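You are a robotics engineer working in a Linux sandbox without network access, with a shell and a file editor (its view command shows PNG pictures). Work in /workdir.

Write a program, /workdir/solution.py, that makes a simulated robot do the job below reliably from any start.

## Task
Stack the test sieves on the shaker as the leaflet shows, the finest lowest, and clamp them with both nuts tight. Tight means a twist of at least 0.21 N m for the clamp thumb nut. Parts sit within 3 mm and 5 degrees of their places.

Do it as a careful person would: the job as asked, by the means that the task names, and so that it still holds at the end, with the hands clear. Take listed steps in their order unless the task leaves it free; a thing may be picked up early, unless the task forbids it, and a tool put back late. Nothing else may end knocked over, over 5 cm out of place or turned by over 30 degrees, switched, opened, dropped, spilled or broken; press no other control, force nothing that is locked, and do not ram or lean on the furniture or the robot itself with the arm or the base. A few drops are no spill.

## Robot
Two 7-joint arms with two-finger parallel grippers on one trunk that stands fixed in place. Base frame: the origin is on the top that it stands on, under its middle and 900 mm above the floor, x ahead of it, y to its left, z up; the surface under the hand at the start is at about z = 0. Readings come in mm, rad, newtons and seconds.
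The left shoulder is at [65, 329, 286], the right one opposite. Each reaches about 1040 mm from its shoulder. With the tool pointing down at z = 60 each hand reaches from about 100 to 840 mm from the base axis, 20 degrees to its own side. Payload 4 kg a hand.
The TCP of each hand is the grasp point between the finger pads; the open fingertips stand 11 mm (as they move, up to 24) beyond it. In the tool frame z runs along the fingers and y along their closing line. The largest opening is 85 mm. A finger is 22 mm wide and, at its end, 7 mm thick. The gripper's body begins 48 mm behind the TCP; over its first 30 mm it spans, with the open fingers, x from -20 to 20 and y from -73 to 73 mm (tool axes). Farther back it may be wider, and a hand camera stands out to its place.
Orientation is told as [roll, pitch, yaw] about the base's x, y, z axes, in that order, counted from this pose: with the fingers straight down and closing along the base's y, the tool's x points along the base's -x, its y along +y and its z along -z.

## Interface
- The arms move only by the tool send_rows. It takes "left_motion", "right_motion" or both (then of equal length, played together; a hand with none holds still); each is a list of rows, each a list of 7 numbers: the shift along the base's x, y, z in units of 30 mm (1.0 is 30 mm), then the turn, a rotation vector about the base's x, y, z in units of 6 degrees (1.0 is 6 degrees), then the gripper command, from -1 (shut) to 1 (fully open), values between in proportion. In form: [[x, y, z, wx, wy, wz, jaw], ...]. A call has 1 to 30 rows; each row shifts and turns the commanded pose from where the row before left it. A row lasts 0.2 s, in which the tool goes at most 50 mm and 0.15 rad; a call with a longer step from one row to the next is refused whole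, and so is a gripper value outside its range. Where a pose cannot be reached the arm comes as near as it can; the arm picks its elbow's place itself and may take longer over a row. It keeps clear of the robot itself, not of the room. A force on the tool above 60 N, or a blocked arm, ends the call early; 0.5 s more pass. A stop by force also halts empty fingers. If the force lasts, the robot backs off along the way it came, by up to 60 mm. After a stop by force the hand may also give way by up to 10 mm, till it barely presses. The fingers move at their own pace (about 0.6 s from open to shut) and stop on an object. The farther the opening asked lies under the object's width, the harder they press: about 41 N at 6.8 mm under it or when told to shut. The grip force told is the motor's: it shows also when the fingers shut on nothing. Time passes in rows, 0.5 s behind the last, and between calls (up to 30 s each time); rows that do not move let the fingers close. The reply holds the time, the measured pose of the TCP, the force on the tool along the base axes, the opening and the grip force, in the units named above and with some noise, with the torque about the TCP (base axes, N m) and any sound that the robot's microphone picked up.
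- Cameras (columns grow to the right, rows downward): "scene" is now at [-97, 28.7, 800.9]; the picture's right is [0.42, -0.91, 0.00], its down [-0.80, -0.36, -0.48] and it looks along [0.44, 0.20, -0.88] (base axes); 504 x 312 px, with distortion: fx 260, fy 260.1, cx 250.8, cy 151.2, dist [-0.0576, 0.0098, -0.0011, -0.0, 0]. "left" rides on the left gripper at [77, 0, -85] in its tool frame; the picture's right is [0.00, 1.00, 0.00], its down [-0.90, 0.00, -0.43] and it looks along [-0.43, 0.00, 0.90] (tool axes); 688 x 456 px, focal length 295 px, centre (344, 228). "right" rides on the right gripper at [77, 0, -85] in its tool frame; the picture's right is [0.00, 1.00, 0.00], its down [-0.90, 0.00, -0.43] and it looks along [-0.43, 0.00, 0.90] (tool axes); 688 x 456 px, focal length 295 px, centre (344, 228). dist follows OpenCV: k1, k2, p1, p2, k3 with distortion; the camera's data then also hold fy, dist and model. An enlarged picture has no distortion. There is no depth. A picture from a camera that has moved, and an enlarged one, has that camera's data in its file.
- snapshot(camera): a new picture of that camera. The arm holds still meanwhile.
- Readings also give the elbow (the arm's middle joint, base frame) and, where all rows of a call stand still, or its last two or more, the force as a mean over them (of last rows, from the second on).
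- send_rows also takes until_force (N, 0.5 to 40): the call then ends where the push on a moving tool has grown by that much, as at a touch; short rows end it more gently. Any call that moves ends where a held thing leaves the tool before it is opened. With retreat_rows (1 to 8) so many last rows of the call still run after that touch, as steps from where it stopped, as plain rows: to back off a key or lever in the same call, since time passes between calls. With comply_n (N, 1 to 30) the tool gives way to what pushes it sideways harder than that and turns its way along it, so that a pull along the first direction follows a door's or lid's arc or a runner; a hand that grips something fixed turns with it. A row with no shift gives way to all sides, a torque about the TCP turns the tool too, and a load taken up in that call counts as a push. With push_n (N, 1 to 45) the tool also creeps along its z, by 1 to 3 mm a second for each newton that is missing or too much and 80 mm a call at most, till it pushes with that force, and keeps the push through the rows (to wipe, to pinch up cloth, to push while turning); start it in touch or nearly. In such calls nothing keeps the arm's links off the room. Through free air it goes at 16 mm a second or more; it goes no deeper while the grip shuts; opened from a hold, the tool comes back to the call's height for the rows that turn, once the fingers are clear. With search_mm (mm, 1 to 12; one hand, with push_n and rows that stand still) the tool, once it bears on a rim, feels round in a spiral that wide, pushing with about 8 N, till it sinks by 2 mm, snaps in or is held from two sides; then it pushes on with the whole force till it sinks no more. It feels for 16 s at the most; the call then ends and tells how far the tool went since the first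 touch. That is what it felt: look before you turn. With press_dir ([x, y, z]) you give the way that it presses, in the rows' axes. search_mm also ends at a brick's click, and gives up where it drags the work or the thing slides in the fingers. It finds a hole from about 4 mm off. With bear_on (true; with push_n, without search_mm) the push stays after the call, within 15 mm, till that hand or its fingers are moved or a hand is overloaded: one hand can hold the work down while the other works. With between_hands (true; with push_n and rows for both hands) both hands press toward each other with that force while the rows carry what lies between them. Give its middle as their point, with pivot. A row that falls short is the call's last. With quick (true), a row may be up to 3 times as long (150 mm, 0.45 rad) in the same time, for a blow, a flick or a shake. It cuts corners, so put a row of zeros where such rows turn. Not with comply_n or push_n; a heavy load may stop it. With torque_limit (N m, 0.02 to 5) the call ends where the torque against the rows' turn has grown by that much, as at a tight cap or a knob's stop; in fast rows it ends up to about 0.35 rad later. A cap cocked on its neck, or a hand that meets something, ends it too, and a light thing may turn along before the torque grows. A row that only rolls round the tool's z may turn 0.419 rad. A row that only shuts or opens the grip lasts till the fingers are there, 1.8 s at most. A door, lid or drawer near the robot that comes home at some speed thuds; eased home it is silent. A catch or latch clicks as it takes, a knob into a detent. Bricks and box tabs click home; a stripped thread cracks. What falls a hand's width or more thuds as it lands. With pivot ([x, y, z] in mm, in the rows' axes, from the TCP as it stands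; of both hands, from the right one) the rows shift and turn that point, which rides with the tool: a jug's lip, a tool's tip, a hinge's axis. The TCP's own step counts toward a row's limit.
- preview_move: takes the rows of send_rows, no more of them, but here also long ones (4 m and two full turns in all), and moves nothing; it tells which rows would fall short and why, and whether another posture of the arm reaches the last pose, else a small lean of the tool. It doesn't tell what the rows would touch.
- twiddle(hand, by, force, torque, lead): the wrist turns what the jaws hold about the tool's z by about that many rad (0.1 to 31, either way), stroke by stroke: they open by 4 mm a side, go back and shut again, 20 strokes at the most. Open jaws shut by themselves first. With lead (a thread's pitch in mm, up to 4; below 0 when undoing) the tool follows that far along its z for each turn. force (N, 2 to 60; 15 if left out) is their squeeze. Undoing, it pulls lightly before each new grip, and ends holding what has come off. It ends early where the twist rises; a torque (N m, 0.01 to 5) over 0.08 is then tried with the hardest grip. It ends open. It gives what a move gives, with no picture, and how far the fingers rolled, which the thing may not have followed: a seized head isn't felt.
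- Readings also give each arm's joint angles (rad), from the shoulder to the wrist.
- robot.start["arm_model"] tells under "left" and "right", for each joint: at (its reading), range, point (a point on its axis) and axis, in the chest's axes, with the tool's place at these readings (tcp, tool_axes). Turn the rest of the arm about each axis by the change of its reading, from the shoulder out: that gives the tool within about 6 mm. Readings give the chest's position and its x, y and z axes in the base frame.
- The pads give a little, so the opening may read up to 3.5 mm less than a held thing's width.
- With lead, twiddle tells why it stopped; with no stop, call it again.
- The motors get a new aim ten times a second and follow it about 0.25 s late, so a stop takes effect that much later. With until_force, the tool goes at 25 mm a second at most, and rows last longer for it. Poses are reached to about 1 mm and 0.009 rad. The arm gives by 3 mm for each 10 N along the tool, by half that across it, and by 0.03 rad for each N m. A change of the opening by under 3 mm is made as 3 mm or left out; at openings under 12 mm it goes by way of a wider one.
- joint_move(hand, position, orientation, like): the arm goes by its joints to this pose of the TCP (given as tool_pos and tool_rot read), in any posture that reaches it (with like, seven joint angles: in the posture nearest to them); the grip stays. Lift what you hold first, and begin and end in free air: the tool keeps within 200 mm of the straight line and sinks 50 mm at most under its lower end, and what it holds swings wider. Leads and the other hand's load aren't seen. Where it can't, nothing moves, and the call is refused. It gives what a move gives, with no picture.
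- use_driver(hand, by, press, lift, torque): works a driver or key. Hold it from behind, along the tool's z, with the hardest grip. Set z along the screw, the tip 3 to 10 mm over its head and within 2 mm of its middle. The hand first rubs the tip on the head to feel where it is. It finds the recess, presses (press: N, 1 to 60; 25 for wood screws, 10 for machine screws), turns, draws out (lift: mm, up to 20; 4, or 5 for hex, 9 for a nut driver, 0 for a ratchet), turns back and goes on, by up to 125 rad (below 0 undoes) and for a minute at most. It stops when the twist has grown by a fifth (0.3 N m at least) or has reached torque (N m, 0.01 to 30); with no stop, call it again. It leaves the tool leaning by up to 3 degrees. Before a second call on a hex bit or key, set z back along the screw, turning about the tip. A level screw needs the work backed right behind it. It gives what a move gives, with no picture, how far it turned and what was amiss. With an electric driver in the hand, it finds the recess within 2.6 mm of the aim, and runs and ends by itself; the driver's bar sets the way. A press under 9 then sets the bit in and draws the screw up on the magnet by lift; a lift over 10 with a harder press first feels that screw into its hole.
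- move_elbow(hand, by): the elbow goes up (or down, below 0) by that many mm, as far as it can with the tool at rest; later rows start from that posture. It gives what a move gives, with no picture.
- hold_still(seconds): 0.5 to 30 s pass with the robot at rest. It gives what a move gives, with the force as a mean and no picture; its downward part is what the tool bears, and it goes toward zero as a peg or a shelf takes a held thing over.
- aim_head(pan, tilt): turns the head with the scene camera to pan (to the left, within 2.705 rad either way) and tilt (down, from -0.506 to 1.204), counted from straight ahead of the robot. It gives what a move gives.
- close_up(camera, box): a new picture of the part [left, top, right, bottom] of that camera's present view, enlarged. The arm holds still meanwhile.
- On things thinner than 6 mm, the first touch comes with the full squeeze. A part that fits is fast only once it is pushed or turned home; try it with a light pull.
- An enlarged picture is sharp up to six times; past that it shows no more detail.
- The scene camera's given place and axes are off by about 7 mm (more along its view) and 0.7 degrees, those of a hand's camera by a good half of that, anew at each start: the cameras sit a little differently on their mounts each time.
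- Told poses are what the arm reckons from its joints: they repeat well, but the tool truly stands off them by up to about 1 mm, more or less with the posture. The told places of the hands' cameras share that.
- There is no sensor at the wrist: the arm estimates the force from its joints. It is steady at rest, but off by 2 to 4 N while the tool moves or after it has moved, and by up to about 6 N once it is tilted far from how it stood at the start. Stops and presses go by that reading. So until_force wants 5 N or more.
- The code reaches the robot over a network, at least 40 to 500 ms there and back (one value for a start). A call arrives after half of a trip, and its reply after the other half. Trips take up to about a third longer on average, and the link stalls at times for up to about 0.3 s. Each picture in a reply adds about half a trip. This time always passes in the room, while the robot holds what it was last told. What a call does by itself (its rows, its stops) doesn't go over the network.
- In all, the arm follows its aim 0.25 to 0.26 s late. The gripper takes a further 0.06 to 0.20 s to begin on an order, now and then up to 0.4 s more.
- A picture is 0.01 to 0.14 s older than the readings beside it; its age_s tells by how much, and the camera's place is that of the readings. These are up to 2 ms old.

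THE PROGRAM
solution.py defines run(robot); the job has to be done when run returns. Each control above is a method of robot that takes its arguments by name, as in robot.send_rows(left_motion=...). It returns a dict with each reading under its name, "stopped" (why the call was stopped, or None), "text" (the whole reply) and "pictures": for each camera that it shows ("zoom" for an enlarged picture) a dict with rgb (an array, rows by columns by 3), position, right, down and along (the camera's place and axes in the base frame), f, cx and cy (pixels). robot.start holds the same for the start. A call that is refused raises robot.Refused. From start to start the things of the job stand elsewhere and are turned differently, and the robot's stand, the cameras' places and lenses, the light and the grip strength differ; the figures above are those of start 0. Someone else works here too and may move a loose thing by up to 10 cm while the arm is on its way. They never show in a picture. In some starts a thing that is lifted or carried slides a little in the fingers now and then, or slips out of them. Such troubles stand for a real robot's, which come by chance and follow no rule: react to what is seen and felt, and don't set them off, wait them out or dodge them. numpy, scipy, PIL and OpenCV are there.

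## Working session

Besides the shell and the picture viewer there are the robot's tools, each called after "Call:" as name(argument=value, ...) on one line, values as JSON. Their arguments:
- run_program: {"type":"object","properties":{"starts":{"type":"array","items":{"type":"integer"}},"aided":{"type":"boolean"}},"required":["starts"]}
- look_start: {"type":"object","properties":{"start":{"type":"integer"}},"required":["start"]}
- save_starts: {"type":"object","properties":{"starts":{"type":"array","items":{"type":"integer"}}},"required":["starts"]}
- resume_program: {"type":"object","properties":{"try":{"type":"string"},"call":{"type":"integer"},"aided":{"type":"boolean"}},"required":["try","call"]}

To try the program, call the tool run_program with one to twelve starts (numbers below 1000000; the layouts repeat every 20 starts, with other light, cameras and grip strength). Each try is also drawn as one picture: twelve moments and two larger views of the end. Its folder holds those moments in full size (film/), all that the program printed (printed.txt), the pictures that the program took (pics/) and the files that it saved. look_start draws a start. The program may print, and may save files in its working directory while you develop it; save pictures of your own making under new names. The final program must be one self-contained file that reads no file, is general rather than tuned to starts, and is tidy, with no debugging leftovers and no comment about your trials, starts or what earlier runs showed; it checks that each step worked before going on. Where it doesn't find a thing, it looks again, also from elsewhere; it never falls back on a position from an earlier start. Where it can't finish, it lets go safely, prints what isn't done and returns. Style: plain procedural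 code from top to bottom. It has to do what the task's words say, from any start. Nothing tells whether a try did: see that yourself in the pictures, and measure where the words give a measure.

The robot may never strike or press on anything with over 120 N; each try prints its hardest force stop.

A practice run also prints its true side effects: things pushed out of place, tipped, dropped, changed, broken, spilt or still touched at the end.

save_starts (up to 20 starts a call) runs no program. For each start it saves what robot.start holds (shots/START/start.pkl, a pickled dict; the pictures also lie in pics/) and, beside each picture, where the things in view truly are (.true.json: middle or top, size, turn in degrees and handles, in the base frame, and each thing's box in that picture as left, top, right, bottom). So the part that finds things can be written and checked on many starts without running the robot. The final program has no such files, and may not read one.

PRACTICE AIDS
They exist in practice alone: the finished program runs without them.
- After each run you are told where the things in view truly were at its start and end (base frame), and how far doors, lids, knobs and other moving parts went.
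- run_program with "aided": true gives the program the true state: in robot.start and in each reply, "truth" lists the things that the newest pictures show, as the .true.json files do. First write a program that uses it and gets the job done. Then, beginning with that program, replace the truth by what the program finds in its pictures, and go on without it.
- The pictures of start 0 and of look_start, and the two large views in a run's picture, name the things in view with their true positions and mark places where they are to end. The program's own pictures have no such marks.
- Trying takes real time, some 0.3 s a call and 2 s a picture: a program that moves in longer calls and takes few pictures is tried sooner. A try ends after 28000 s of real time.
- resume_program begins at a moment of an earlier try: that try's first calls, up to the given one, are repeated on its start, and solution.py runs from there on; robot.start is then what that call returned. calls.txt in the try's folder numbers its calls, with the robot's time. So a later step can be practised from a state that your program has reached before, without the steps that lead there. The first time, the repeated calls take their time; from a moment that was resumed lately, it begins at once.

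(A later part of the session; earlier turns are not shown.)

View /workdir/runs/029_start96/film.png

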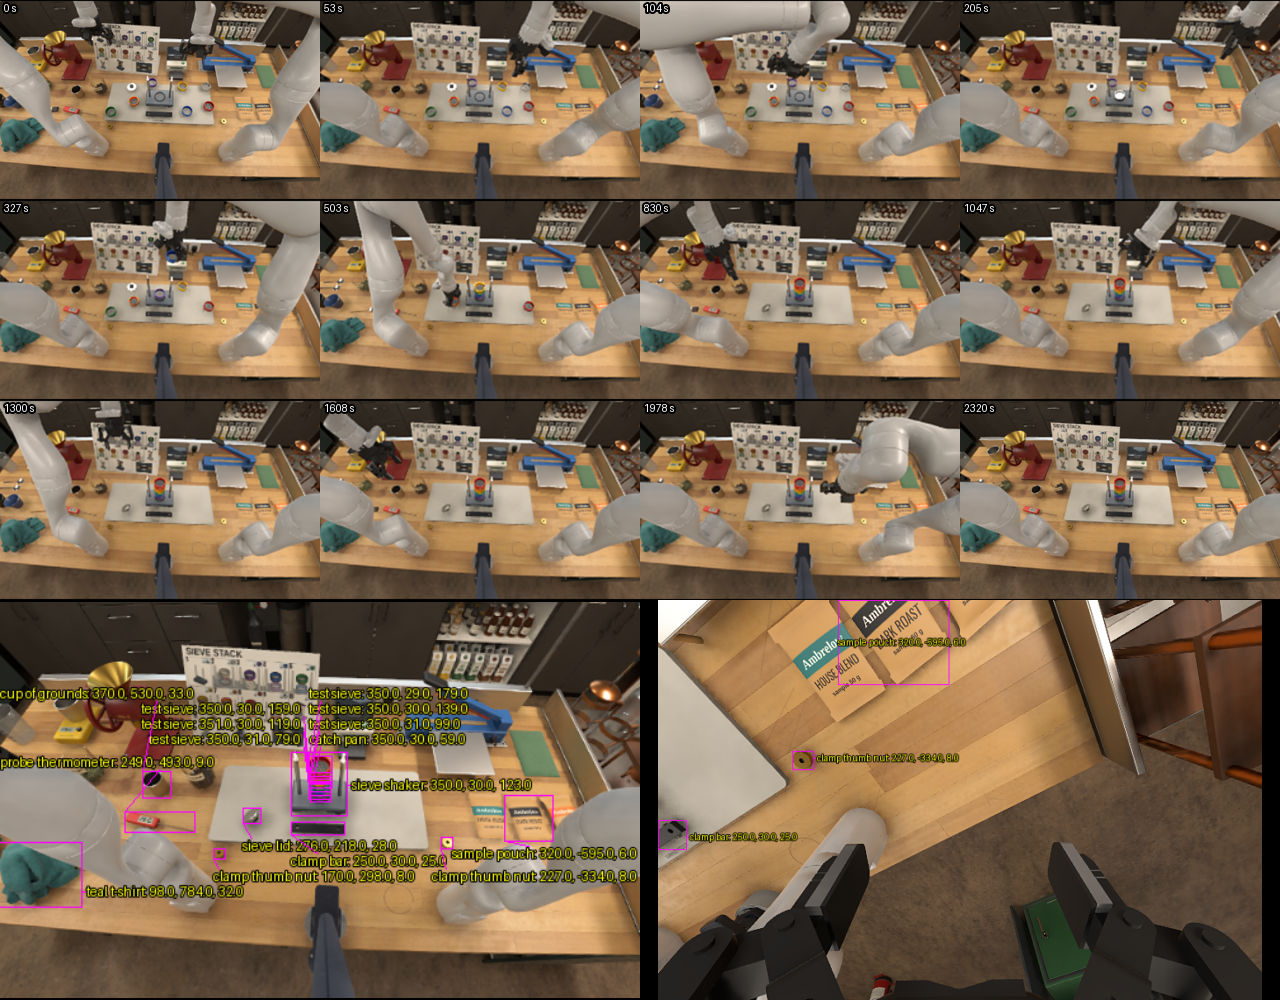

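```bash
cd /workdir; cat src/4_arm.py src/5_plan.py
```

```text
# ---------------------------------------------------------------- arms and hands

HANDS = {'right': 1, 'left': -1}
UPPER_ARM, FOREARM, WRIST_TO_TCP = 420.8, 314.3, 309.5
SAFE_HEIGHT = 330.0


def posture(w, hand, R, t):
    """Elbow-up joint angles for tool poses, and how much room (about in radians) they leave before a limit."""
    mirror = np.array([1, HANDS[hand], 1])
    R = R * mirror * mirror[:, None]
    shoulder = w['shoulder'][hand] * mirror
    wrist = t * mirror - WRIST_TO_TCP * R[..., 2] - shoulder
    x, y, z = np.moveaxis(wrist, -1, 0)
    reach = np.linalg.norm(wrist, axis=-1)
    heading = np.arctan2(y, x)
    elbow = np.arccos(np.clip((reach ** 2 - UPPER_ARM ** 2 - FOREARM ** 2) / (2 * UPPER_ARM * FOREARM), -1, 1))
    lean = np.arctan2(np.hypot(x, y), z) - np.arctan2(FOREARM * np.sin(elbow), UPPER_ARM + FOREARM * np.cos(elbow))
    forearm = turn(np.multiply.outer(heading, UP)) @ turn(np.multiply.outer(lean + elbow, [0, 1, 0]))
    rest = np.swapaxes(forearm, -1, -2) @ R
    twist, bend = np.arctan2(-rest[..., 1, 2], rest[..., 0, 2]), np.arccos(np.clip(rest[..., 2, 2], -1, 1))
    roll = np.arctan2(rest[..., 2, 1], rest[..., 2, 0])
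    rooms = [2.2 - abs(heading), elbow - 0.35, 2.44 - elbow,
             2.3 - abs(twist), bend - 0.25, 1.97 - bend, 2.9 - abs(roll)]
    for column, needed in ((-shoulder[:2], 85), (shoulder[:2] * [0, -2], 145)):
        along = np.clip(wrist[..., :2] @ column / (x * x + y * y + 1), 0, 1)
        rooms.append((np.linalg.norm(along[..., None] * wrist[..., :2] - column, axis=-1) - needed) / 100)
    return np.stack([heading, lean, 0 * x, elbow, twist, bend, roll], -1), np.min(rooms, 0)


def reached_by(w, hand, angles):
    """The tool pose that such joint angles give."""
    heading, lean, _, elbow, twist, bend, roll = angles
    mirror = np.array([1, HANDS[hand], 1])
    upper_arm, forearm = Rotation.from_euler('ZY', [[heading, lean], [heading, lean + elbow]]).as_matrix()
    R = forearm @ Rotation.from_euler('ZYZ', [-twist, bend, np.pi - roll]).as_matrix()
    reach = UPPER_ARM * upper_arm[:, 2] + FOREARM * forearm[:, 2] + WRIST_TO_TCP * R[:, 2]
    return R * mirror * mirror[:, None], w['shoulder'][hand] + reach * mirror


def tool_pose(w, hand):
    reply = w['reply']
    return tool_axes(*np.degrees(reply[f'{hand}_tool_rot'])), reply[f'{hand}_tool_pos'] + w['bias'][hand]


def opening_of(w, hand):
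    return w['reply'][f'{hand}_opening']


def note(w, hand, reply):
    """Take in the reply to a move, and notice when the held thing has left the fingers."""
    w['reply'] = reply
    w['aim'][hand] = tool_pose(w, hand)
    held = w['held']
    if held and opening_of(w, held['hand']) < held['width'] - 12:
        w['held'], w['stale'] = None, True
        raise Trouble(f"the {held['name']} slipped out of the fingers")
    return reply['stopped']


def send(w, hand, motion, count, **options):
    """So many like rows of a motion, with the fingers as they were last set; tells why they stopped, if they did."""
    row = [*np.array(motion, float).tolist(), float(np.clip(w['jaw'][hand] / 42.5 - 1, -1, 1))]
    return note(w, hand, w['robot'].send_rows(**{f'{hand}_motion': [row] * count}, **options))


def glide(w, hand, pose, step=40.0, touch=None):
    """Go straight to a pose. With touch (N), stop at a touch and tell whether there was one."""
    options = {'until_force': touch} if touch else {}
    for _ in range(2):
        R, t = w['aim'][hand]
        shift, swivel = pose[1] - t, np.degrees(Rotation.from_matrix(pose[0] @ R.T).as_rotvec())
        count = int(max(1, np.ceil(np.linalg.norm(shift) / step), np.ceil(np.linalg.norm(swivel) / 7)))
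        for done in range(0, count, 30):
            stopped = send(w, hand, np.r_[shift / 30, swivel / 6] / count, min(30, count - done), **options)
            if stopped and touch:
                return True
            if stopped:
                raise Trouble(f'the {hand} arm was {stopped}')
        R, t = w['aim'][hand]
        if np.linalg.norm(t - pose[1]) < 5 and angle(R.T, pose[0].T).max() < 3:
            w['aim'][hand] = pose
            return False
    raise OutOfReach(f'the {hand} arm fell short of its aim')


def set_jaw(w, hand, opening):
    w['jaw'][hand] = opening
    send(w, hand, np.zeros(6), 1)


def swing(w, hand, pose):
    """A long move by the joints, in stages that keep the hand over the bench's things and under its shelf."""
    here = tool_pose(w, hand)
    first, last = posture(w, hand, *here)[0], posture(w, hand, *pose)[0]
    w['parked'][hand] = False
    for share in np.linspace(0, 1, int(max(abs(last - first) / ([0.6] * 6 + [1.4]))) + 2)[1:]:
        angles = first + share * (last - first)
        R, t = reached_by(w, hand, angles)
        t[2] = here[1][2] + share * (pose[1][2] - here[1][2])
        orientation = Rotation.from_matrix(R @ FINGERS_DOWN).as_euler('xyz')
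        try:
            reply = w['robot'].joint_move(hand=hand, position=(t - w['bias'][hand]).tolist(),
                                          orientation=orientation.tolist(), like=angles.tolist())
        except w['robot'].Refused:
            glide(w, hand, (R, t))
            continue
        if note(w, hand, reply):
            raise Trouble(f"the {hand} arm was {reply['stopped']}")
    note(w, hand, w['robot'].hold_still(seconds=0.5))


def back_out(w, hand):
    """Go up again along the way that the hand came down, or where the arm cannot, nearer to its own side."""
    while w['way_back'][hand]:
        R, t = w['aim'][hand][0], w['way_back'][hand][-1]
        homeward = unit((w['shoulder'][hand] + [350, 0, 0] - t) * [1, 1, 0])
        for shift in (0, 40, 90):
            with suppress(OutOfReach):
                glide(w, hand, (R, t + shift * homeward))
                break
        w['way_back'][hand].pop()


def park(w, hand):
    back_out(w, hand)
    if not w['parked'][hand]:
        swing(w, hand, (tool_axes(0, 0, 150 * HANDS[hand]), np.array([140.0, -600 * HANDS[hand], 370])))
        w['parked'][hand] = True


def go(w, hand, way):
    """With the other hand out of the way, swing to the first pose of a way and glide down through the rest."""
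    park(w, 'left' if hand == 'right' else 'right')
    back_out(w, hand)
    swing(w, hand, way[0])
    for behind, ahead in zip(way, way[1:]):
        w['way_back'][hand].append(behind[1])
        glide(w, hand, ahead)


def look(w, hand, point=None, radius=None):
    """A view from a hand's camera; with a point, enlarged to about the radius round it."""
    w['aim'][hand] = R, t = tool_pose(w, hand)
    if point is None:
        picture = w['robot'].snapshot(camera=hand)['pictures'][hand]
    else:
        lens = w['lens'][hand]
        size = np.array(np.shape(lens['rgb'])[1::-1])
        local = ((point - t) @ R - CAMERA_PLACE) @ CAMERA_AXES
        half = size / size[1] * np.clip(lens['f'] * radius * np.linalg.norm(local) / local[2] ** 2, 38, size[1] / 2)
        middle = np.clip([lens['cx'], lens['cy']] + lens['f'] * local[:2] / local[2], half, size - half)
        box = np.rint([*(middle - half), *(middle + half)]).astype(int).tolist()
        picture = w['robot'].close_up(camera=hand, box=box)['pictures']['zoom']
    view = mount_view(make_view(picture, hand, (R, t), opening_of(w, hand)), w['mount'][hand])
    view['white'] = w['white'].get(hand)
    return view


# ---------------------------------------------------------------- planning

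LEVEL_STEP = 4.0
STANDOFF = 110.0
LEAST_ROOM = 3
HOVER_HEIGHT = 295.0


def grips_of(name):
    """Ways to hold a thing: width, height of the middle of the grip on it, how far the fingertips go past that,
    how far they may stay back for the ground's sake, and the most that the tool may lean from the thing's axis."""
    if name in NUTS:
        return [(30, 2, 5.5, 4.5, 180)]
    if name == 'lid':
        return [(23, 5, 4.5, 3, 10), (58, -4, 3, 4, 180)]
    return [(26, 0, 3, 3, 30)] if name == 'bar' else [(58, 3, 6, 8, 180)]


def rods(w):
    R, t = w['shaker']
    return [np.r_[(t + side * ROD_OFFSET * R[:, 0])[:2], ROD_TOP] for side in (-1, 1)]


def room_map(w, without):
    """For each level and cell over the bench, the distance to the nearest obstacle but the named thing."""
    cells, heights = plane(0, MAP_STEP), w['clutter'].copy()
    things = {name: pose for name, pose in w['things'].items() if name != without}
    solids = [body(shape_of(name), pose) for name, pose in {**things, 'shaker': w['shaker']}.items()]
    for points in solids + [w['rests']]:
        x, y = np.rint((points[:, :2] - cells[0, 0, :2]) / MAP_STEP).astype(int).T
        np.maximum.at(heights, (y.clip(0, heights.shape[0] - 1), x.clip(0, heights.shape[1] - 1)), points[:, 2])
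    columns = [(rod, 6.5, ROD_TOP) for rod in rods(w)] + [(w['shoulder'][hand], 72, 400) for hand in HANDS]
    columns += [(np.zeros(3), 60, 400), (w['shaker'][1], 24, 40 + 20 * min(len(w['placed']), len(STACK)))]
    for place, radius, top in columns:
        heights = np.maximum(heights, top * (np.linalg.norm(cells[..., :2] - place[:2], axis=2) < radius))
    levels, below = [], 0
    for z in np.arange(0, 400, LEVEL_STEP):
        beside = cv2.distanceTransform((heights <= z).astype(np.uint8), cv2.DIST_L2, 5) * MAP_STEP
        below = np.minimum(np.minimum(beside, 60), below + LEVEL_STEP if levels else 60)
        levels.append(below.astype(np.uint8))
    return np.array(levels)


def room(rooms, points, R, t):
    """For each tool pose, the least distance from these points of the hand to an obstacle."""
    cells = (points @ np.swapaxes(R, -1, -2) + t[..., None, :] - plane(0, 500)[0, 0]) / [MAP_STEP, MAP_STEP, LEVEL_STEP]
    x, y, z = np.moveaxis(np.clip(cells + [0.5, 0.5, 0], 0, np.array(rooms.shape[::-1]) - 1).astype(int), -1, 0)
    return rooms[z, y, x].min(-1)


def height_over_ground(w, points, R, t):
    world = points @ np.swapaxes(R, -1, -2) + t[..., None, :]
    return (world[..., 2] - BOARD_TOP * (beyond_board(w['board'], world) < 2)).min(-1)


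def passable(w, hand, way, rooms, points):
    """Whether a hand can glide through these poses, all turned alike, within its limits and touching nothing."""
    R = way[0][0]
    line = np.vstack([np.linspace(a[1], b[1], int(np.linalg.norm(a[1] - b[1]) / 12) + 2) for a, b in zip(way, way[1:])])
    angles, slack = posture(w, hand, R, line)
    smooth = abs(np.diff(angles, axis=0)).max() < 0.5
    return smooth and slack.min() > 0 and room(rooms, points, R, line).min() >= LEAST_ROOM


def way_down(w, hand, way, rooms, points):
    """These poses with one at the safe height put before them, or None if there is no such way."""
    R, t = way[0]
    outward = unit((t - w['shoulder'][hand]) * [1, 1, 0])
    for shift in (0, -40, 40, -80, 80, -130, 130, -190):
        whole = [(R, t + shift * outward + UP * max(SAFE_HEIGHT - t[2], 0)), *way]
        if passable(w, hand, whole, rooms, points):
            return whole
    return None


def reaches(w, hand, point):
    return posture(w, hand, yawed(np.arange(0, 360, 30)) @ FINGERS_DOWN, np.r_[point[:2], HOVER_HEIGHT])[1].max() > 0.1


def lost(w, name, why):
    """The trouble with a thing that cannot be had where it was seen: it has to be looked for again."""
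    w['wrong'].setdefault(name, []).append(w['things'][name][1])
    w['stale'] = True
    return Trouble(why)


def plan_grasp(w, name, pose, now=None):
    """The best way to take a thing: along its axis if that can be, and with room to spare. Of two about as good,
    the one like the plan that is being followed now."""
    shape, rooms, options = shape_of(name), room_map(w, name), []
    around = [0, 180] if shape is BAR else np.arange(0, 360, 12)
    spin, lean, aside = grid(around, np.arange(-170, 181, 10), [0, -6, 6]).T
    R_all = pose[0] @ yawed(spin) @ turn(np.outer(np.radians(lean), [0, 1, 0])) @ FINGERS_DOWN
    slant = angle(R_all[:, :, 2], -UP)
    for rank, (width, middle, depth, most_rise, most_lean) in enumerate(grips_of(name)):
        opening = width + 14
        points = gripper_points(opening)
        both = np.vstack([points, gripper_points(width)])
        t_all = (pose[1] + middle * pose[0][:, 2] + (depth - fingertip(width)) * R_all[:, :, 2]
                 + aside[:, None] * R_all[:, :, 0])
        for hand in HANDS:
            slack = np.minimum(posture(w, hand, R_all, t_all)[1],
                               posture(w, hand, R_all, t_all - STANDOFF * R_all[:, :, 2])[1])
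            keep = (slack > 0) & (slant < 58) & (abs(lean) <= most_lean)
            R, t = R_all[keep], t_all[keep]
            rise = np.maximum(1.5 - height_over_ground(w, both, R, t), 0)
            t = t + np.outer(rise, UP)
            free = np.min([room(rooms, points, R, t - back * R[:, :, 2]) for back in (0, 30, 70)], 0)
            cost = (np.interp(abs(lean[keep]), [0, 10, 20, 140, 180], [0, 0.5, 1.4, 3.8, 16]) + rank
                    + slant[keep] / 120 + abs(aside[keep]) / 15 + rise / 6 + 4 * (rise > most_rise)
                    + 6 / (free + 2.0) + 0.03 / (slack[keep] + 0.05) + 0.5 * (pose[1][1] * HANDS[hand] > 60)
                    + 2 * (not reaches(w, hand, seat_of(w, name, hand)[1])))
            for failed_hand, axes in w['failed'].get(name, []):
                cost += (failed_hand == hand) * (0.3 + (angle(np.swapaxes(R, 1, 2), axes.T).max(1) < 25))
            if now:
                cost -= 0.3 * (now['hand'] == hand) * (angle(np.swapaxes(R, 1, 2), now['grasp'][0].T).max(1) < 15)
            options += [(cost[k], hand, R[k], t[k], width, opening, points)
                        for k in np.flatnonzero(free >= LEAST_ROOM)]
    for _, hand, R, t, width, opening, points in sorted(options, key=lambda option: option[0])[:150]:
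        way = way_down(w, hand, [(R, t - STANDOFF * R[:, 2]), (R, t)], rooms, points)
        if way:
            return {'hand': hand, 'way': way[:-1], 'grasp': (R, t), 'width': width, 'opening': opening}
    raise lost(w, name, f'there is no room to take the {name}')


def side_view(w, name, plan):
    """A pose at the safe height from which the camera sees the thing from another side than before the grasp."""
    (R, top), point, rooms = plan['way'][0], w['things'][name][1], room_map(w, name)
    places = top + grid(span(150, 50), span(150, 50), [0])
    eyes = places + R @ CAMERA_PLACE
    local = (point - eyes) @ R @ CAMERA_AXES
    across, down = (local[:, :2] / local[:, 2:]).T
    sight = np.array([room(rooms, np.linspace(point, eye, 30)[4:], np.eye(3), np.zeros(3)) for eye in eyes])
    merit = (np.minimum(angle(eyes - point, plan['way'][-1][1] + R @ CAMERA_PLACE - point), 25)
             + np.minimum(sight, 25) - np.linalg.norm(places - top, axis=1) / 100)
    usable = ((abs(across) < 0.8) & (abs(down + 0.27) < 0.3) & (posture(w, plan['hand'], R, places)[1] > 0.05)
              & (room(rooms, gripper_points(85), R, places) > 20))
    return R, places[np.argmax(merit + 100 * usable)] if usable.any() else top


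def seat_of(w, name, hand):
    """The pose in which a thing belongs; for a nut, on the tip of the free rod that is nearer to this arm."""
    R, t = w['shaker']
    if name in NUTS:
        free = [rod for rod in rods(w) if all(np.linalg.norm(rod - used) > 30 for _, used in w['nuts'].values())]
        return R, min(free, key=lambda rod: np.linalg.norm(rod - w['shoulder'][hand]))
    return R, np.r_[t[:2], 216 if name == 'bar' else 198 if name == 'lid' else 59 + 20 * STACK.index(name)]


def tool_for(held, seat, R):
    """The tool pose, turned as nearly like R as may be, that brings the held thing into its seat."""
    axes = R @ held['pose'][0]
    if held['name'] == 'bar':
        flip = np.sign(np.sum(axes * seat[0], 0))
        R = seat[0] * [flip[0], flip[0] * flip[2], flip[2]] @ held['pose'][0].T
    else:
        R = aligning(axes[:, 2], UP) @ R
    return R, seat[1] - R @ held['pose'][1]


def plan_placing(w, seat):
    """A way to a pose from which the camera sights the seat, with the hand so turned that it then passes between
    the rods; None if the thing is held too askew for that."""
    held = w['held']
    hand, name = held['hand'], held['name']
    if angle(held['pose'][0][:, 2], -UP) > (14 if name in NUTS else 22):
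        return None
    rooms, points = room_map(w, name), gripper_points(held['width'] + 8)
    support = seat[1][2] + (-14 if name in NUTS or name == 'bar' else -7)
    options = []
    for yaw in np.arange(0, 360, 3):
        R, t = tool_for(held, seat, yawed(yaw) @ FINGERS_DOWN)
        sight = (R, seat[1] - R @ [*((42, 55) if name == 'bar' else (77, 0)), HOVER_HEIGHT - seat[1][2]])
        slack = posture(w, hand, R, np.array([t, sight[1]]))[1].min()
        if slack > 0 and (points @ R[2]).min() + t[2] > support + 0.5:
            options.append((10 / (room(rooms, points, R, t) + 1.0) + 0.05 / (slack + 0.05), R, t, sight))
    for _, R, t, sight in sorted(options, key=lambda option: option[0]):
        way = way_down(w, hand, [sight, (R, np.r_[t[:2], HOVER_HEIGHT]), (R, t)], rooms, points)
        if way:
            return way[:2]
    return None


def plan_setting_down(w):
    """A way to a free place on the board, and the tool pose that puts the held thing down there most upright.
    Failing that, the way back to where it was taken."""
    held = w['held']
    hand, shape = held['hand'], shape_of(held['name'])
    rooms, points = room_map(w, held['name']), gripper_points(held['width'] + 14)
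    thing = shape['points'] @ held['pose'][0].T + held['pose'][1]
    points = np.vstack([points, thing])
    places = grid(span(260, 20), span(80, 20), [0]) @ w['board'][0].T + w['board'][1]
    ring = np.vstack([yawed(np.arange(0, 360, 20))[:, :, 0] * radius for radius in (0, 20, 40)]) + 2 * UP
    free = room(rooms, ring, np.eye(3), places)
    places = places[np.argsort(-np.minimum(free, 45.0) + abs(places[:, 1]) / 20)[:40:4]]
    R_all = np.array([tool_axes(roll, pitch, yaw) for roll in (0, -45, 45) if shape is BAR or not roll
                      for pitch in range(-55, 56, 5) for yaw in range(0, 360, 30)])
    tilt = angle(R_all @ held['pose'][0][:, 2], UP)
    options = []
    for rank, place in enumerate(places):
        t_all = place - R_all @ held['pose'][1]
        t_all[:, 2] -= height_over_ground(w, points, R_all, t_all)
        slack = posture(w, hand, R_all, t_all)[1]
        cost = tilt / 20 + angle(R_all[:, :, 2], -UP) / 60 + 0.03 / (abs(slack) + 0.05) + rank / 20
        options += [(cost[k], R_all[k], t_all[k]) for k in np.flatnonzero(slack > 0)]
    for _, R, t in sorted(options, key=lambda option: option[0])[:300]:
        way = way_down(w, hand, [(R, t + 20 * UP - 70 * R[:, 2]), (R, t + 20 * UP), (R, t)], rooms, points)
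        if way:
            return way[:-1], way[-1]
    return held['origin']
```

```bash
cd /workdir; ls dev; cat dev/mk.sh; cat dev/overturn.sh; ls runs/029_start96 runs/029_start91; ls runs/029_start96/pics | wc -l; ls runs/029_start96/pics | grep zoom | grep png | tail -40 | tr '\n' ' '; ls runs/029_start91/pics | grep zoom | grep png | tail -40| tr '\n' ' '
```

```text
b1.py
base.py
base2.py
cal.py
cal2.py
calall.py
collect.py
cover.py
crops.py
data.py
ends.py
hook.py
kin.py
leaf.png
m.png
m2.png
mk.sh
mont.py
overturn.sh
par.sh
r0.png
rec.py
run_survey.py
shape.py
shape2.py
shape3.py
show.py
stats.py
survey_solution.py
t1.py
t2.py
t3.py
t4.py
t5.py
t6.py
trace.py
# usage: mk.sh final | full | skip
cd /workdir; cat src/*.py > solution.py
[ $1 = full ] && { echo "SKIP_NUTS, OFFSET, STOP_AT, RESUME = False, ${2:-0}, ${3:-99999}, ${4:-None}"; cat dev/hook.py; } >> solution.py
[ $1 = skip ] && { echo "SKIP_NUTS, OFFSET, STOP_AT, RESUME = True, ${2:-0}, ${3:-99999}, ${4:-None}"; cat dev/hook.py; } >> solution.py
python3 -c "import ast;ast.parse(open('solution.py').read())"; wc -l solution.py
# usage: overturn.sh "['pan','lid']"   (after mk.sh skip/full)
cd /workdir; python3 - "$1" <<'P'
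import sys,re
s=open('src/5_plan.py').read(); f=s[s.index('def plan_setting_down'):]
f=f.replace('def plan_setting_down','def _over').replace("[0][:, 2], UP)\n    options","[0][:, 2], -UP)\n    options"); assert '-UP)\n    options' in f
open('solution.py','a').write('\n'+f+'''
_todo=%s
_inst,_pg,_psd=install,plan_grasp,plan_setting_down
def install(w,name):
    global plan_grasp,plan_setting_down,MOST_TRIES
    MOST_TRIES=16
    if name not in _todo: return _inst(w,name)
    plan_grasp=lambda w,n,pose,now=None: _pg(w,n,other_way_up(shape_of(n),pose),now); plan_setting_down=_over
    try:
        pick(w,name); measure_held(w); set_down(w)
        _D['truth']=w['robot'].snapshot(camera='scene')['truth']; tilt=float(_true(name,w['things'][name][1]).split()[-1]); _say('DEV tilt now',tilt)
        if tilt>135: _todo.remove(name); w['stale']=True; _say('DEV overturned',name)
    finally: plan_grasp,plan_setting_down=_pg,_psd
'''%sys.argv[1])
P
runs/029_start91:
calls.txt
film
film.png
pics
printed.txt
solution.py

runs/029_start96:
calls.txt
film
film.png
pics
printed.txt
solution.py
510
296_zoom.png 297_zoom.png 298_zoom.png 299_zoom.png 303_zoom.png 311_zoom.png 326_zoom.png 330_zoom.png 334_zoom.png 340_zoom.png 345_zoom.png 346_zoom.png 347_zoom.png 348_zoom.png 351_zoom.png 360_zoom.png 375_zoom.png 379_zoom.png 383_zoom.png 388_zoom.png 393_zoom.png 394_zoom.png 395_zoom.png 396_zoom.png 400_zoom.png 408_zoom.png 422_zoom.png 426_zoom.png 430_zoom.png 435_zoom.png 512_zoom.png 516_zoom.png 585_zoom.png 589_zoom.png 664_zoom.png 668_zoom.png 740_zoom.png 744_zoom.png 809_zoom.png 813_zoom.png 378_zoom.png 384_zoom.png 390_zoom.png 391_zoom.png 392_zoom.png 393_zoom.png 396_zoom.png 405_zoom.png 412_zoom.png 417_zoom.png 421_zoom.png 426_zoom.png 431_zoom.png 432_zoom.png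 433_zoom.png 434_zoom.png 437_zoom.png 445_zoom.png 461_zoom.png 465_zoom.png 469_zoom.png 474_zoom.png 479_zoom.png 480_zoom.png 482_zoom.png 483_zoom.png 486_zoom.png 494_zoom.png 501_zoom.png 505_zoom.png 509_zoom.png 515_zoom.png 590_zoom.png 594_zoom.png 667_zoom.png 671_zoom.png 804_zoom.png 808_zoom.png 939_zoom.png 943_zoom.png 
```

```bash
cd /workdir; cat dev/hook.py dev/rec.py dev/data.py dev/mont.py; cat runs/029_start96/pics/512_zoom.json; ls runs/029_start96/pics | sed -n '1,10p'; sed -n 428,450p runs/029_start96/calls.txt; python3 - <<'P'
import cv2,numpy as np,glob
def m(d,ns):
    t=[]
    for n in ns:
        im=cv2.imread(f'{d}/pics/{n:03d}_zoom.png'); im=cv2.resize(im,(390,258)); cv2.putText(im,f'{d[-2:]} #{n}',(3,16),0,0.6,(0,255,255),2); t.append(im)
    return t
t=m('runs/029_start96',[426,430,435,512,516,585,589,664,668,740,744,809])+m('runs/029_start91',[505,509,515,590,594,667,671,804,808,939,943,943])
cv2.imwrite('/tmp/m.png',np.vstack([np.hstack(t[i:i+4]) for i in range(0,24,4)]))
P
```

```text
# ================= dev hook (practice only)
import pickle as _pk, time as _tm, traceback as _tb
np.set_printoptions(precision=1, suppress=True, linewidth=200)
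_D = {'truth': None, 'fits': [], 'tiles': [], 'rec': [], 'views': []}
_log = open('log.txt', 'w'); _calls = open('moves.txt', 'w')
_KIND = {'pan': 'catch pan', 'lid': 'sieve lid', 'bar': 'clamp bar', 'first nut': 'clamp thumb nut', 'second nut': 'clamp thumb nut', 'shaker': 'sieve shaker'}
def _say(*a):
    print('%6.0f' % _D['w']['reply']['time'] if 'w' in _D else '', *a, file=_log, flush=True)
_print = print
def print(*a, **k):
    _print(*a, **k)
    if 'file' not in k: _say('>>>', *a)
class _Robot:
    def __init__(s, r): s.r = r; s.start = r.start; s.Refused = r.Refused
    def __getattr__(s, n):
        def call(**k):
            if _D.get('calls', 0) >= STOP_AT: raise SystemExit
            try: out = getattr(s.r, n)(**k)
            except s.Refused as e:
                _print('refused', n, k, e, file=_calls, flush=True); raise
            _D['calls'] = _D.get('calls', 0) + 1
            if 'left_tool_pos' in out:
                h = k.get('hand') or ('left' if 'left_motion' in k else 'right' if 'right_motion' in k else _D.get('h', 'right')); _D['h'] = h
                m = np.array(k.get(h + '_motion', np.zeros((0, 7))))
                _print('c%d %.1f' % (_D['calls'], out['time']), n, h, '%dx' % len(m), m[:, :3].sum(0) * 30 if len(m) else np.array(k.get('position', [])), k.get('until_force', ''), '->', np.array(out[h + '_tool_pos']), np.degrees(out[h + '_tool_rot']), 'F', np.array(out[h + '_contact_force']), 'o', out[h + '_opening'], 'q', ' '.join('%.2f' % a for a in out[h + '_joint angles']), (out['stopped'] or '')[:90], file=_calls, flush=True)
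            if n == 'twiddle' and _D['truth']:
                c = np.array(_D['shaker']['centre'][:2]); T = s.r.snapshot(camera='scene')['truth']
                _say('   stack', ' '.join('%s%d:%d,%d' % (x['name'].split()[-1][0], x['centre'][2], *(np.array(x['centre'][:2]) - c)) for x in sorted(T, key=lambda x: x['centre'][2]) if np.linalg.norm(np.array(x['centre'][:2]) - c) < 10 and x['name'] != 'sieve shaker'))
            if out.get('truth'):
                _D['truth'] = out['truth']
                for x in out['truth']:
                    if x['name'] == 'sieve shaker': _D['shaker'] = x
            if n == 'twiddle' or 'search_mm' in k:
                h = k.get('hand') or ('left' if 'left_motion' in k else 'right')
                _say('   ' + n, (out.get('stopped') or '')[-75:][:60], out[h + '_tool_pos'], out[h + '_contact_force'], out[h + '_torque'], {a: b for a, b in out.items() if not a.startswith(('left', 'right', 'chest', 'head', 'text', 'pic', 'truth', 'time', 'stopped'))})
            elif out.get('stopped') and 'until_force' not in k: _say('   stopped', out['stopped'])
            if 'sound' in out and out['sound']: _say('   sound', out['sound'])
            return out
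        return call
def _true(name, t):
    c = [x for x in _D['truth'] or [] if x['name'] == _KIND.get(name, 'test sieve')]
    if not c: return ''
    x = min(c, key=lambda x: np.linalg.norm(t - x['centre']))
    return 'err %s true tilt %s' % (t - x['centre'], x.get('tilt', 0))
def _seat(name, t):
    x = _D.get('shaker')
    if not x: return ''
    c = [np.array(x['centre'])[:2] + s * 58 * yawed(x['yaw'])[:2, 0] for s in ((-1, 1) if name in NUTS else (0,))]
    return 'err %s' % min((t[:2] - p for p in c), key=np.linalg.norm)
def _tile(shape, pose, v, label, size=200):
    R, t = pose
    c = np.array(v['rgb'].shape[1::-1]) / 2; s = v['rgb'].shape[0] / 2 * 1.1; k = 2 * s / size
    im = cv2.warpAffine(cv2.GaussianBlur(v['rgb'], (0, 0), 0.9), np.array([[k, 0, c[0] - s], [0, k, c[1] - s]]), (size, size), flags=cv2.WARP_INVERSE_MAP | cv2.INTER_LINEAR).clip(0, 255).astype(np.uint8)
    P, _, seen = outline(shape, (v['eye'] - t)[None] @ R); W = (P[0] @ R.T + t)[seen[0]]
    for u, ok in zip((project(v, W) - c + s) / k, shows(v, W)):
        if ok and 0 <= u[0] < size - 1 and 0 <= u[1] < size - 1: im[int(round(u[1])), int(round(u[0]))] = (0, 255, 0); im[int(round(u[1])), int(round(u[0])) - 1] = (0, 255, 0)
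    cv2.putText(im, label, (2, 12), 0, 0.4, (0, 0, 0), 3); cv2.putText(im, label, (2, 12), 0, 0.4, (255, 255, 0), 1)
    _D['tiles'].append(im)
def _pack(v):
    d = {k: x for k, x in v.items() if k not in ('rgb', 'log', 'free')}
    d['png'] = cv2.imencode('.webp', v['rgb'].astype(np.uint8), [cv2.IMWRITE_WEBP_QUALITY, 97])[1]; d['truth'] = _D['truth']
    return d
_fit, _look, _run = fit, look, run
def fit(shape, pose, views, *a):
    r = _fit(shape, pose, views, *a); _D['fits'].append((r[1], r[0], shape, views)); return r
def look(w, *a):
    v = _look(w, *a); _D['views'].append(_pack(v)); return v
def _state(w):
    return _pk.loads(_pk.dumps({k: x for k, x in w.items() if k not in ('robot', 'reply', 'lens', 'clutter')}))
def _wrap(fn, named, draw=True):
    f = globals()[fn]
    def g(w, *a):
        _D['w'] = w; name = named(w, *a); before = _state(w); n0 = len(_D['views']); _D['fits'] = []; res = None; c0 = _D.get('calls', 0)
        try:
            res = f(w, *a); return res
        finally:
            msg = ''
            if draw and _D['fits']:
                q, pose, shape, views = max(_D['fits'], key=lambda x: x[0])
                if fn == 'inspect' and res: pose = res
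                msg = 'q %.2f at %s tilt %.1f %s' % (q, pose[1], angle(pose[0][:, 2], UP), _true(name, pose[1]) if fn != 'measure_seat' else _seat(name, pose[1]))
                for v in views: _tile(shape, pose, v, '%d %s %s %.2f' % (len(_D['rec']), fn[-5:], name[:4], q))
                if w['held'] and fn in ('measure_held', 'pick'): msg += ' held %s lean %.1f open %.1f' % (w['held']['pose'][1], angle(w['held']['pose'][0][:, 2], -UP), opening_of(w, w['held']['hand']))
                _D['rec'].append({'fn': fn, 'name': name, 'args': a, 'w': before, 'views': _D['views'][n0:], 'pose': pose, 'q': q})
                msg = '#%d ' % (len(_D['rec']) - 1) + msg
            if fn == 'survey':
                _D['surveys'] = _D.get('surveys', []) + [{'views': _D['views'][n0:], 'w': _state(w), 'clutter': w.get('clutter')}]
                _say('bias', w['bias'], 'mount', [m[:3] for m in w['mount'].values()])
                msg = ' | '.join('%s %s %.0f' % (n[:4], p[1].round(), angle(p[0][:, 2], UP)) for n, p in w['things'].items())
            if fn == 'plan_grasp' and res: msg = '%s slant %.0f lean %.0f' % (res['hand'], angle(res['grasp'][0][:, 2], -UP), angle(res['grasp'][0][:, 2], -a[1][0][:, 2]))
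            if fn == 'lower_into': msg = '%s above %s F %s' % (res, w['held'] and (compose(tool_pose(w, w['held']['hand']), w['held']['pose'])[1] - a[0][1]), np.array(w['reply'][before['held']['hand'] + '_contact_force']))
            if fn == 'straighten': msg = 'left %s' % (w['held'] and compose(tool_pose(w, a[0]), w['held']['pose'])[1] - a[1][1])
            if fn == 'plan_placing': msg = 'ok' if res else 'none'
            _say('c%d' % _D.get('calls', 0), fn, name, msg); _D['fits'] = []
    globals()[fn] = g
_held = lambda w, *a: w['held']['name']
for _n, _m, _d in (('inspect', lambda w, n, *a: n, 1), ('pick', lambda w, n: n, 1), ('measure_held', _held, 1), ('measure_seat', lambda w, h, n, *a: n, 1),
                   ('measure_stack', lambda *a: 'stack', 1), ('straighten', _held, 0), ('check_seated', lambda w, h, n, *a: n, 1), ('survey', lambda w, *a: '', 0), ('plan_grasp', lambda w, n, *a: n, 0), ('lower_into', _held, 0),
                   ('plan_placing', _held, 0), ('set_down', _held, 0), ('turn_nut', lambda w, *a: '', 0)):
    _wrap(_n, _m, _d)
if SKIP_NUTS:
    def retighten(w, name): w['tight'].append(name)
    def screw_on(w, hand, name, seat):
        w['way_back'][hand] = [np.r_[seat[1][:2], SAFE_HEIGHT]]; w['nuts'][name] = hand, centre_on_nut(w, hand, seat[1])
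_con = centre_on_nut
def centre_on_nut(w, hand, place):
    _D['fits'] = []; n0 = len(_D['views']); p = _con(w, hand, place); F = _D['fits']
    B = [max(F[k:k + 5], key=lambda x: x[0]) for k in (0, 5)]
    for b in B: _tile(NUT, b[1], b[3][0], 'centre %.2f' % b[0])
    _say('c%d' % _D['calls'], 'centre', hand, place, '->', p, 'moved', p - place, ' '.join('%s q%.2f t%.0f' % (b[1][1] - p, b[0], angle(b[1][0][:, 2], UP)) for b in B), _seat('first nut', p)); _D['fits'] = []
    return p
_stl = steps_left
def steps_left(w):
    if RESUME and not _D.get('resumed'):
        _D['resumed'] = True; w.update(_pk.load(open(RESUME[0], 'rb'))['states'][RESUME[1]]); _D['calls'] = RESUME[1]
    _D['w'] = w
    _D.setdefault('states', {})[_D.get('calls', 0)] = _pk.loads(_pk.dumps({**_state(w), 'clutter': w.get('clutter'), 'lens': {h: {**p, 'rgb': np.zeros((456, 688, 0))} for h, p in w['lens'].items()}}))
    return _stl(w)
_sl = sight_level
def sight_level(shape, *a):
    r = _sl(shape, *a)
    if shape is SIEVE: _D['fits'] = _D['fits'][-9:]
    return r
if OFFSET:
    _ms = measure_seat
    def measure_seat(w, hand, name, seat):
        R, t = _ms(w, hand, name, seat); _D['k'] = _D.get('k', 0) + 1
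        return R, t + yawed(137 * _D['k']) @ [OFFSET, 0, 0]
def run(robot):
    try:
        _run(_Robot(robot))
    except SystemExit:
        pass
    except Exception:
        _say(_tb.format_exc()); raise
    finally:
        T = _D['tiles']
        for i in range(0, len(T), 40):
            t = T[i:i + 40]; t = t + [np.zeros_like(t[0])] * (-len(t) % 8)
            cv2.imwrite('sheet%d.jpg' % (i // 40), np.vstack([np.hstack(t[j:j + 8]) for j in range(0, len(t), 8)])[..., ::-1], [cv2.IMWRITE_JPEG_QUALITY, 93])
        _pk.dump({'rec': _D['rec'], 'surveys': _D.get('surveys'), 'states': _D.get('states')}, open('rec.pkl', 'wb'))
import sys; sys.path.insert(0,'/workdir/dev')
from data import *
import cv2
KIND={'pan':'catch pan','lid':'sieve lid','bar':'clamp bar','first nut':'clamp thumb nut','second nut':'clamp thumb nut','shaker':'sieve shaker'}
def unpack(ns,d):
    v=dict(d); v['rgb']=cv2.imdecode(d['png'],1).astype(np.float32)
    v['log']=cv2.GaussianBlur(np.log(v['rgb']+25),(0,0),0.6 if v['f']<500 else 1.2)
    m=np.r_[v['told'][0].T@(v['eye']-v['told'][1]),ns['Rotation'].from_matrix(v['told'][0].T@v['axes']).as_rotvec()]
    return ns['mount_view'](v,m)
def true_of(name,t,truth):
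    c=[x for x in truth or [] if x['name']==KIND.get(name,'test sieve')]
    return min(c,key=lambda x:np.linalg.norm(t-x['centre'])) if c else None
def big(ns,shape,pose,v,size=400,dots=True):
    R,t=pose; s=v['rgb'].shape[0]/2; c=np.array(v['rgb'].shape[1::-1])/2; k=2*s/size
    im=cv2.warpAffine(v['rgb'],np.array([[k,0,c[0]-s],[0,k,c[1]-s]]),(size,size),flags=cv2.WARP_INVERSE_MAP|cv2.INTER_CUBIC).clip(0,255).astype(np.uint8)
    P,_,seen=ns['outline'](shape,(v['eye']-t)[None]@R); W=(P[0]@R.T+t)[seen[0]]
    if dots:
        for u,ok in zip((ns['project'](v,W)-c+s)/k,ns['shows'](v,W)):
            if ok: cv2.circle(im,(int(round(u[0])),int(round(u[1]))),1,(0,255,0),-1)
    return im
import sys,glob,pickle,json,time,os
import numpy as np
np.set_printoptions(precision=2,suppress=True,linewidth=190)
def load(ns,parts=None):
    for f in sorted(glob.glob('/workdir/src/*.py')): exec(compile(open(f).read(),f,'exec'),ns)
NAMES=['shaker','pan','200 um sieve','400 um sieve','600 um sieve','800 um sieve','1000 um sieve','1200 um sieve','lid','bar','first nut','second nut']
def truth12(L):
    best=max([p['truth'] for p in L if p.get('truth')],key=lambda t:sum(x['name'] in('sieve shaker','catch pan','test sieve','sieve lid','clamp bar','clamp thumb nut') for x in t))
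    return dict(zip(NAMES,best[:12]))
def survey_views(ns,run):
    L=pickle.load(open(run+'/out.pkl','rb'))
    V=[ns['make_view'](p,p['cam'],p['opening']) for p in L]
    f=run+'/mount.pkl'
    if not os.path.exists(f): pickle.dump(ns['calibrate'](V),open(f,'wb'))
    m=pickle.load(open(f,'rb'))
    return [ns['mount_view'](v,m[v['hand']]) for v in V],truth12(L),L
def overlay(ns,shape,pose,v,size=240,pad=1.3):
    cv2=ns['cv2']; R,t=pose
    c=ns['project'](v,t); s=shape['size']*pad*v['f']/((t-v['eye'])@v['axes'][:,2]); k=2*s/size
    im=cv2.warpAffine(v['rgb'],np.array([[k,0,c[0]-s],[0,k,c[1]-s]]),(size,size),flags=cv2.WARP_INVERSE_MAP|cv2.INTER_CUBIC).clip(0,255).astype(np.uint8)
    P,_,seen=ns['outline'](shape,(v['eye']-t)[None]@R); W=P[0]@R.T+t
    for u,ok in zip((ns['project'](v,W[seen[0]])-c+s)/k,ns['shows'](v,W[seen[0]])): cv2.circle(im,(int(round(u[0])),int(round(u[1]))),1,(0,255,0) if ok else (255,0,0),-1)
    return im
def sheet(ims,cols,name='/tmp/m.png'):
    import cv2
    ims=list(ims)+[np.zeros_like(ims[0])]*(-len(ims)%cols)
    cv2.imwrite(name,np.vstack([np.hstack(ims[i:i+cols]) for i in range(0,len(ims),cols)])[...,::-1])
import sys
from PIL import Image
def mont(files,out,cols=2,scale=1.0):
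    ims=[Image.open(f).convert('RGB') if isinstance(f,str) else Image.fromarray(f) for f in files]
    ims=[i.resize((int(i.width*scale),int(i.height*scale)),Image.LANCZOS) for i in ims]
    w=max(i.width for i in ims);h=max(i.height for i in ims)
    W=Image.new('RGB',(w*cols,h*((len(ims)+cols-1)//cols)))
    for k,i in enumerate(ims): W.paste(i,((k%cols)*w,(k//cols)*h))
    W.save(out)
if __name__=='__main__':
    mont(sys.argv[4:],sys.argv[1],int(sys.argv[2]),float(sys.argv[3]))
{"position": [508.7, 293.3, 412.1], "right": [-0.7154, 0.6984, -0.0184], "down": [0.6137, 0.6408, 0.4614], "along": [0.334, 0.3188, -0.887], "f": 1207.7, "cx": -159.7, "cy": 795.2, "age_s": 0.03}000_left.json
000_left.png
000_right.json
000_right.png
000_scene.json
000_scene.png
010_right.json
010_right.png
015_right.json
015_right.png
428 714.6 s joint_move
429 715.8 s hold_still
430 715.9 s snapshot
431 717.6 s joint_move
432 719.3 s joint_move
433 720.4 s hold_still
434 720.5 s snapshot
435 722.5 s joint_move
436 724.8 s joint_move
437 725.9 s hold_still
438 726.0 s snapshot
439 729.5 s joint_move
440 732.8 s joint_move
441 736.1 s joint_move
442 739.5 s joint_move
443 740.7 s hold_still
444 740.8 s snapshot
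445 742.4 s joint_move
446 744.1 s joint_move
447 745.2 s hold_still
448 745.3 s snapshot
449 749.7 s joint_move
450 750.8 s hold_still
```

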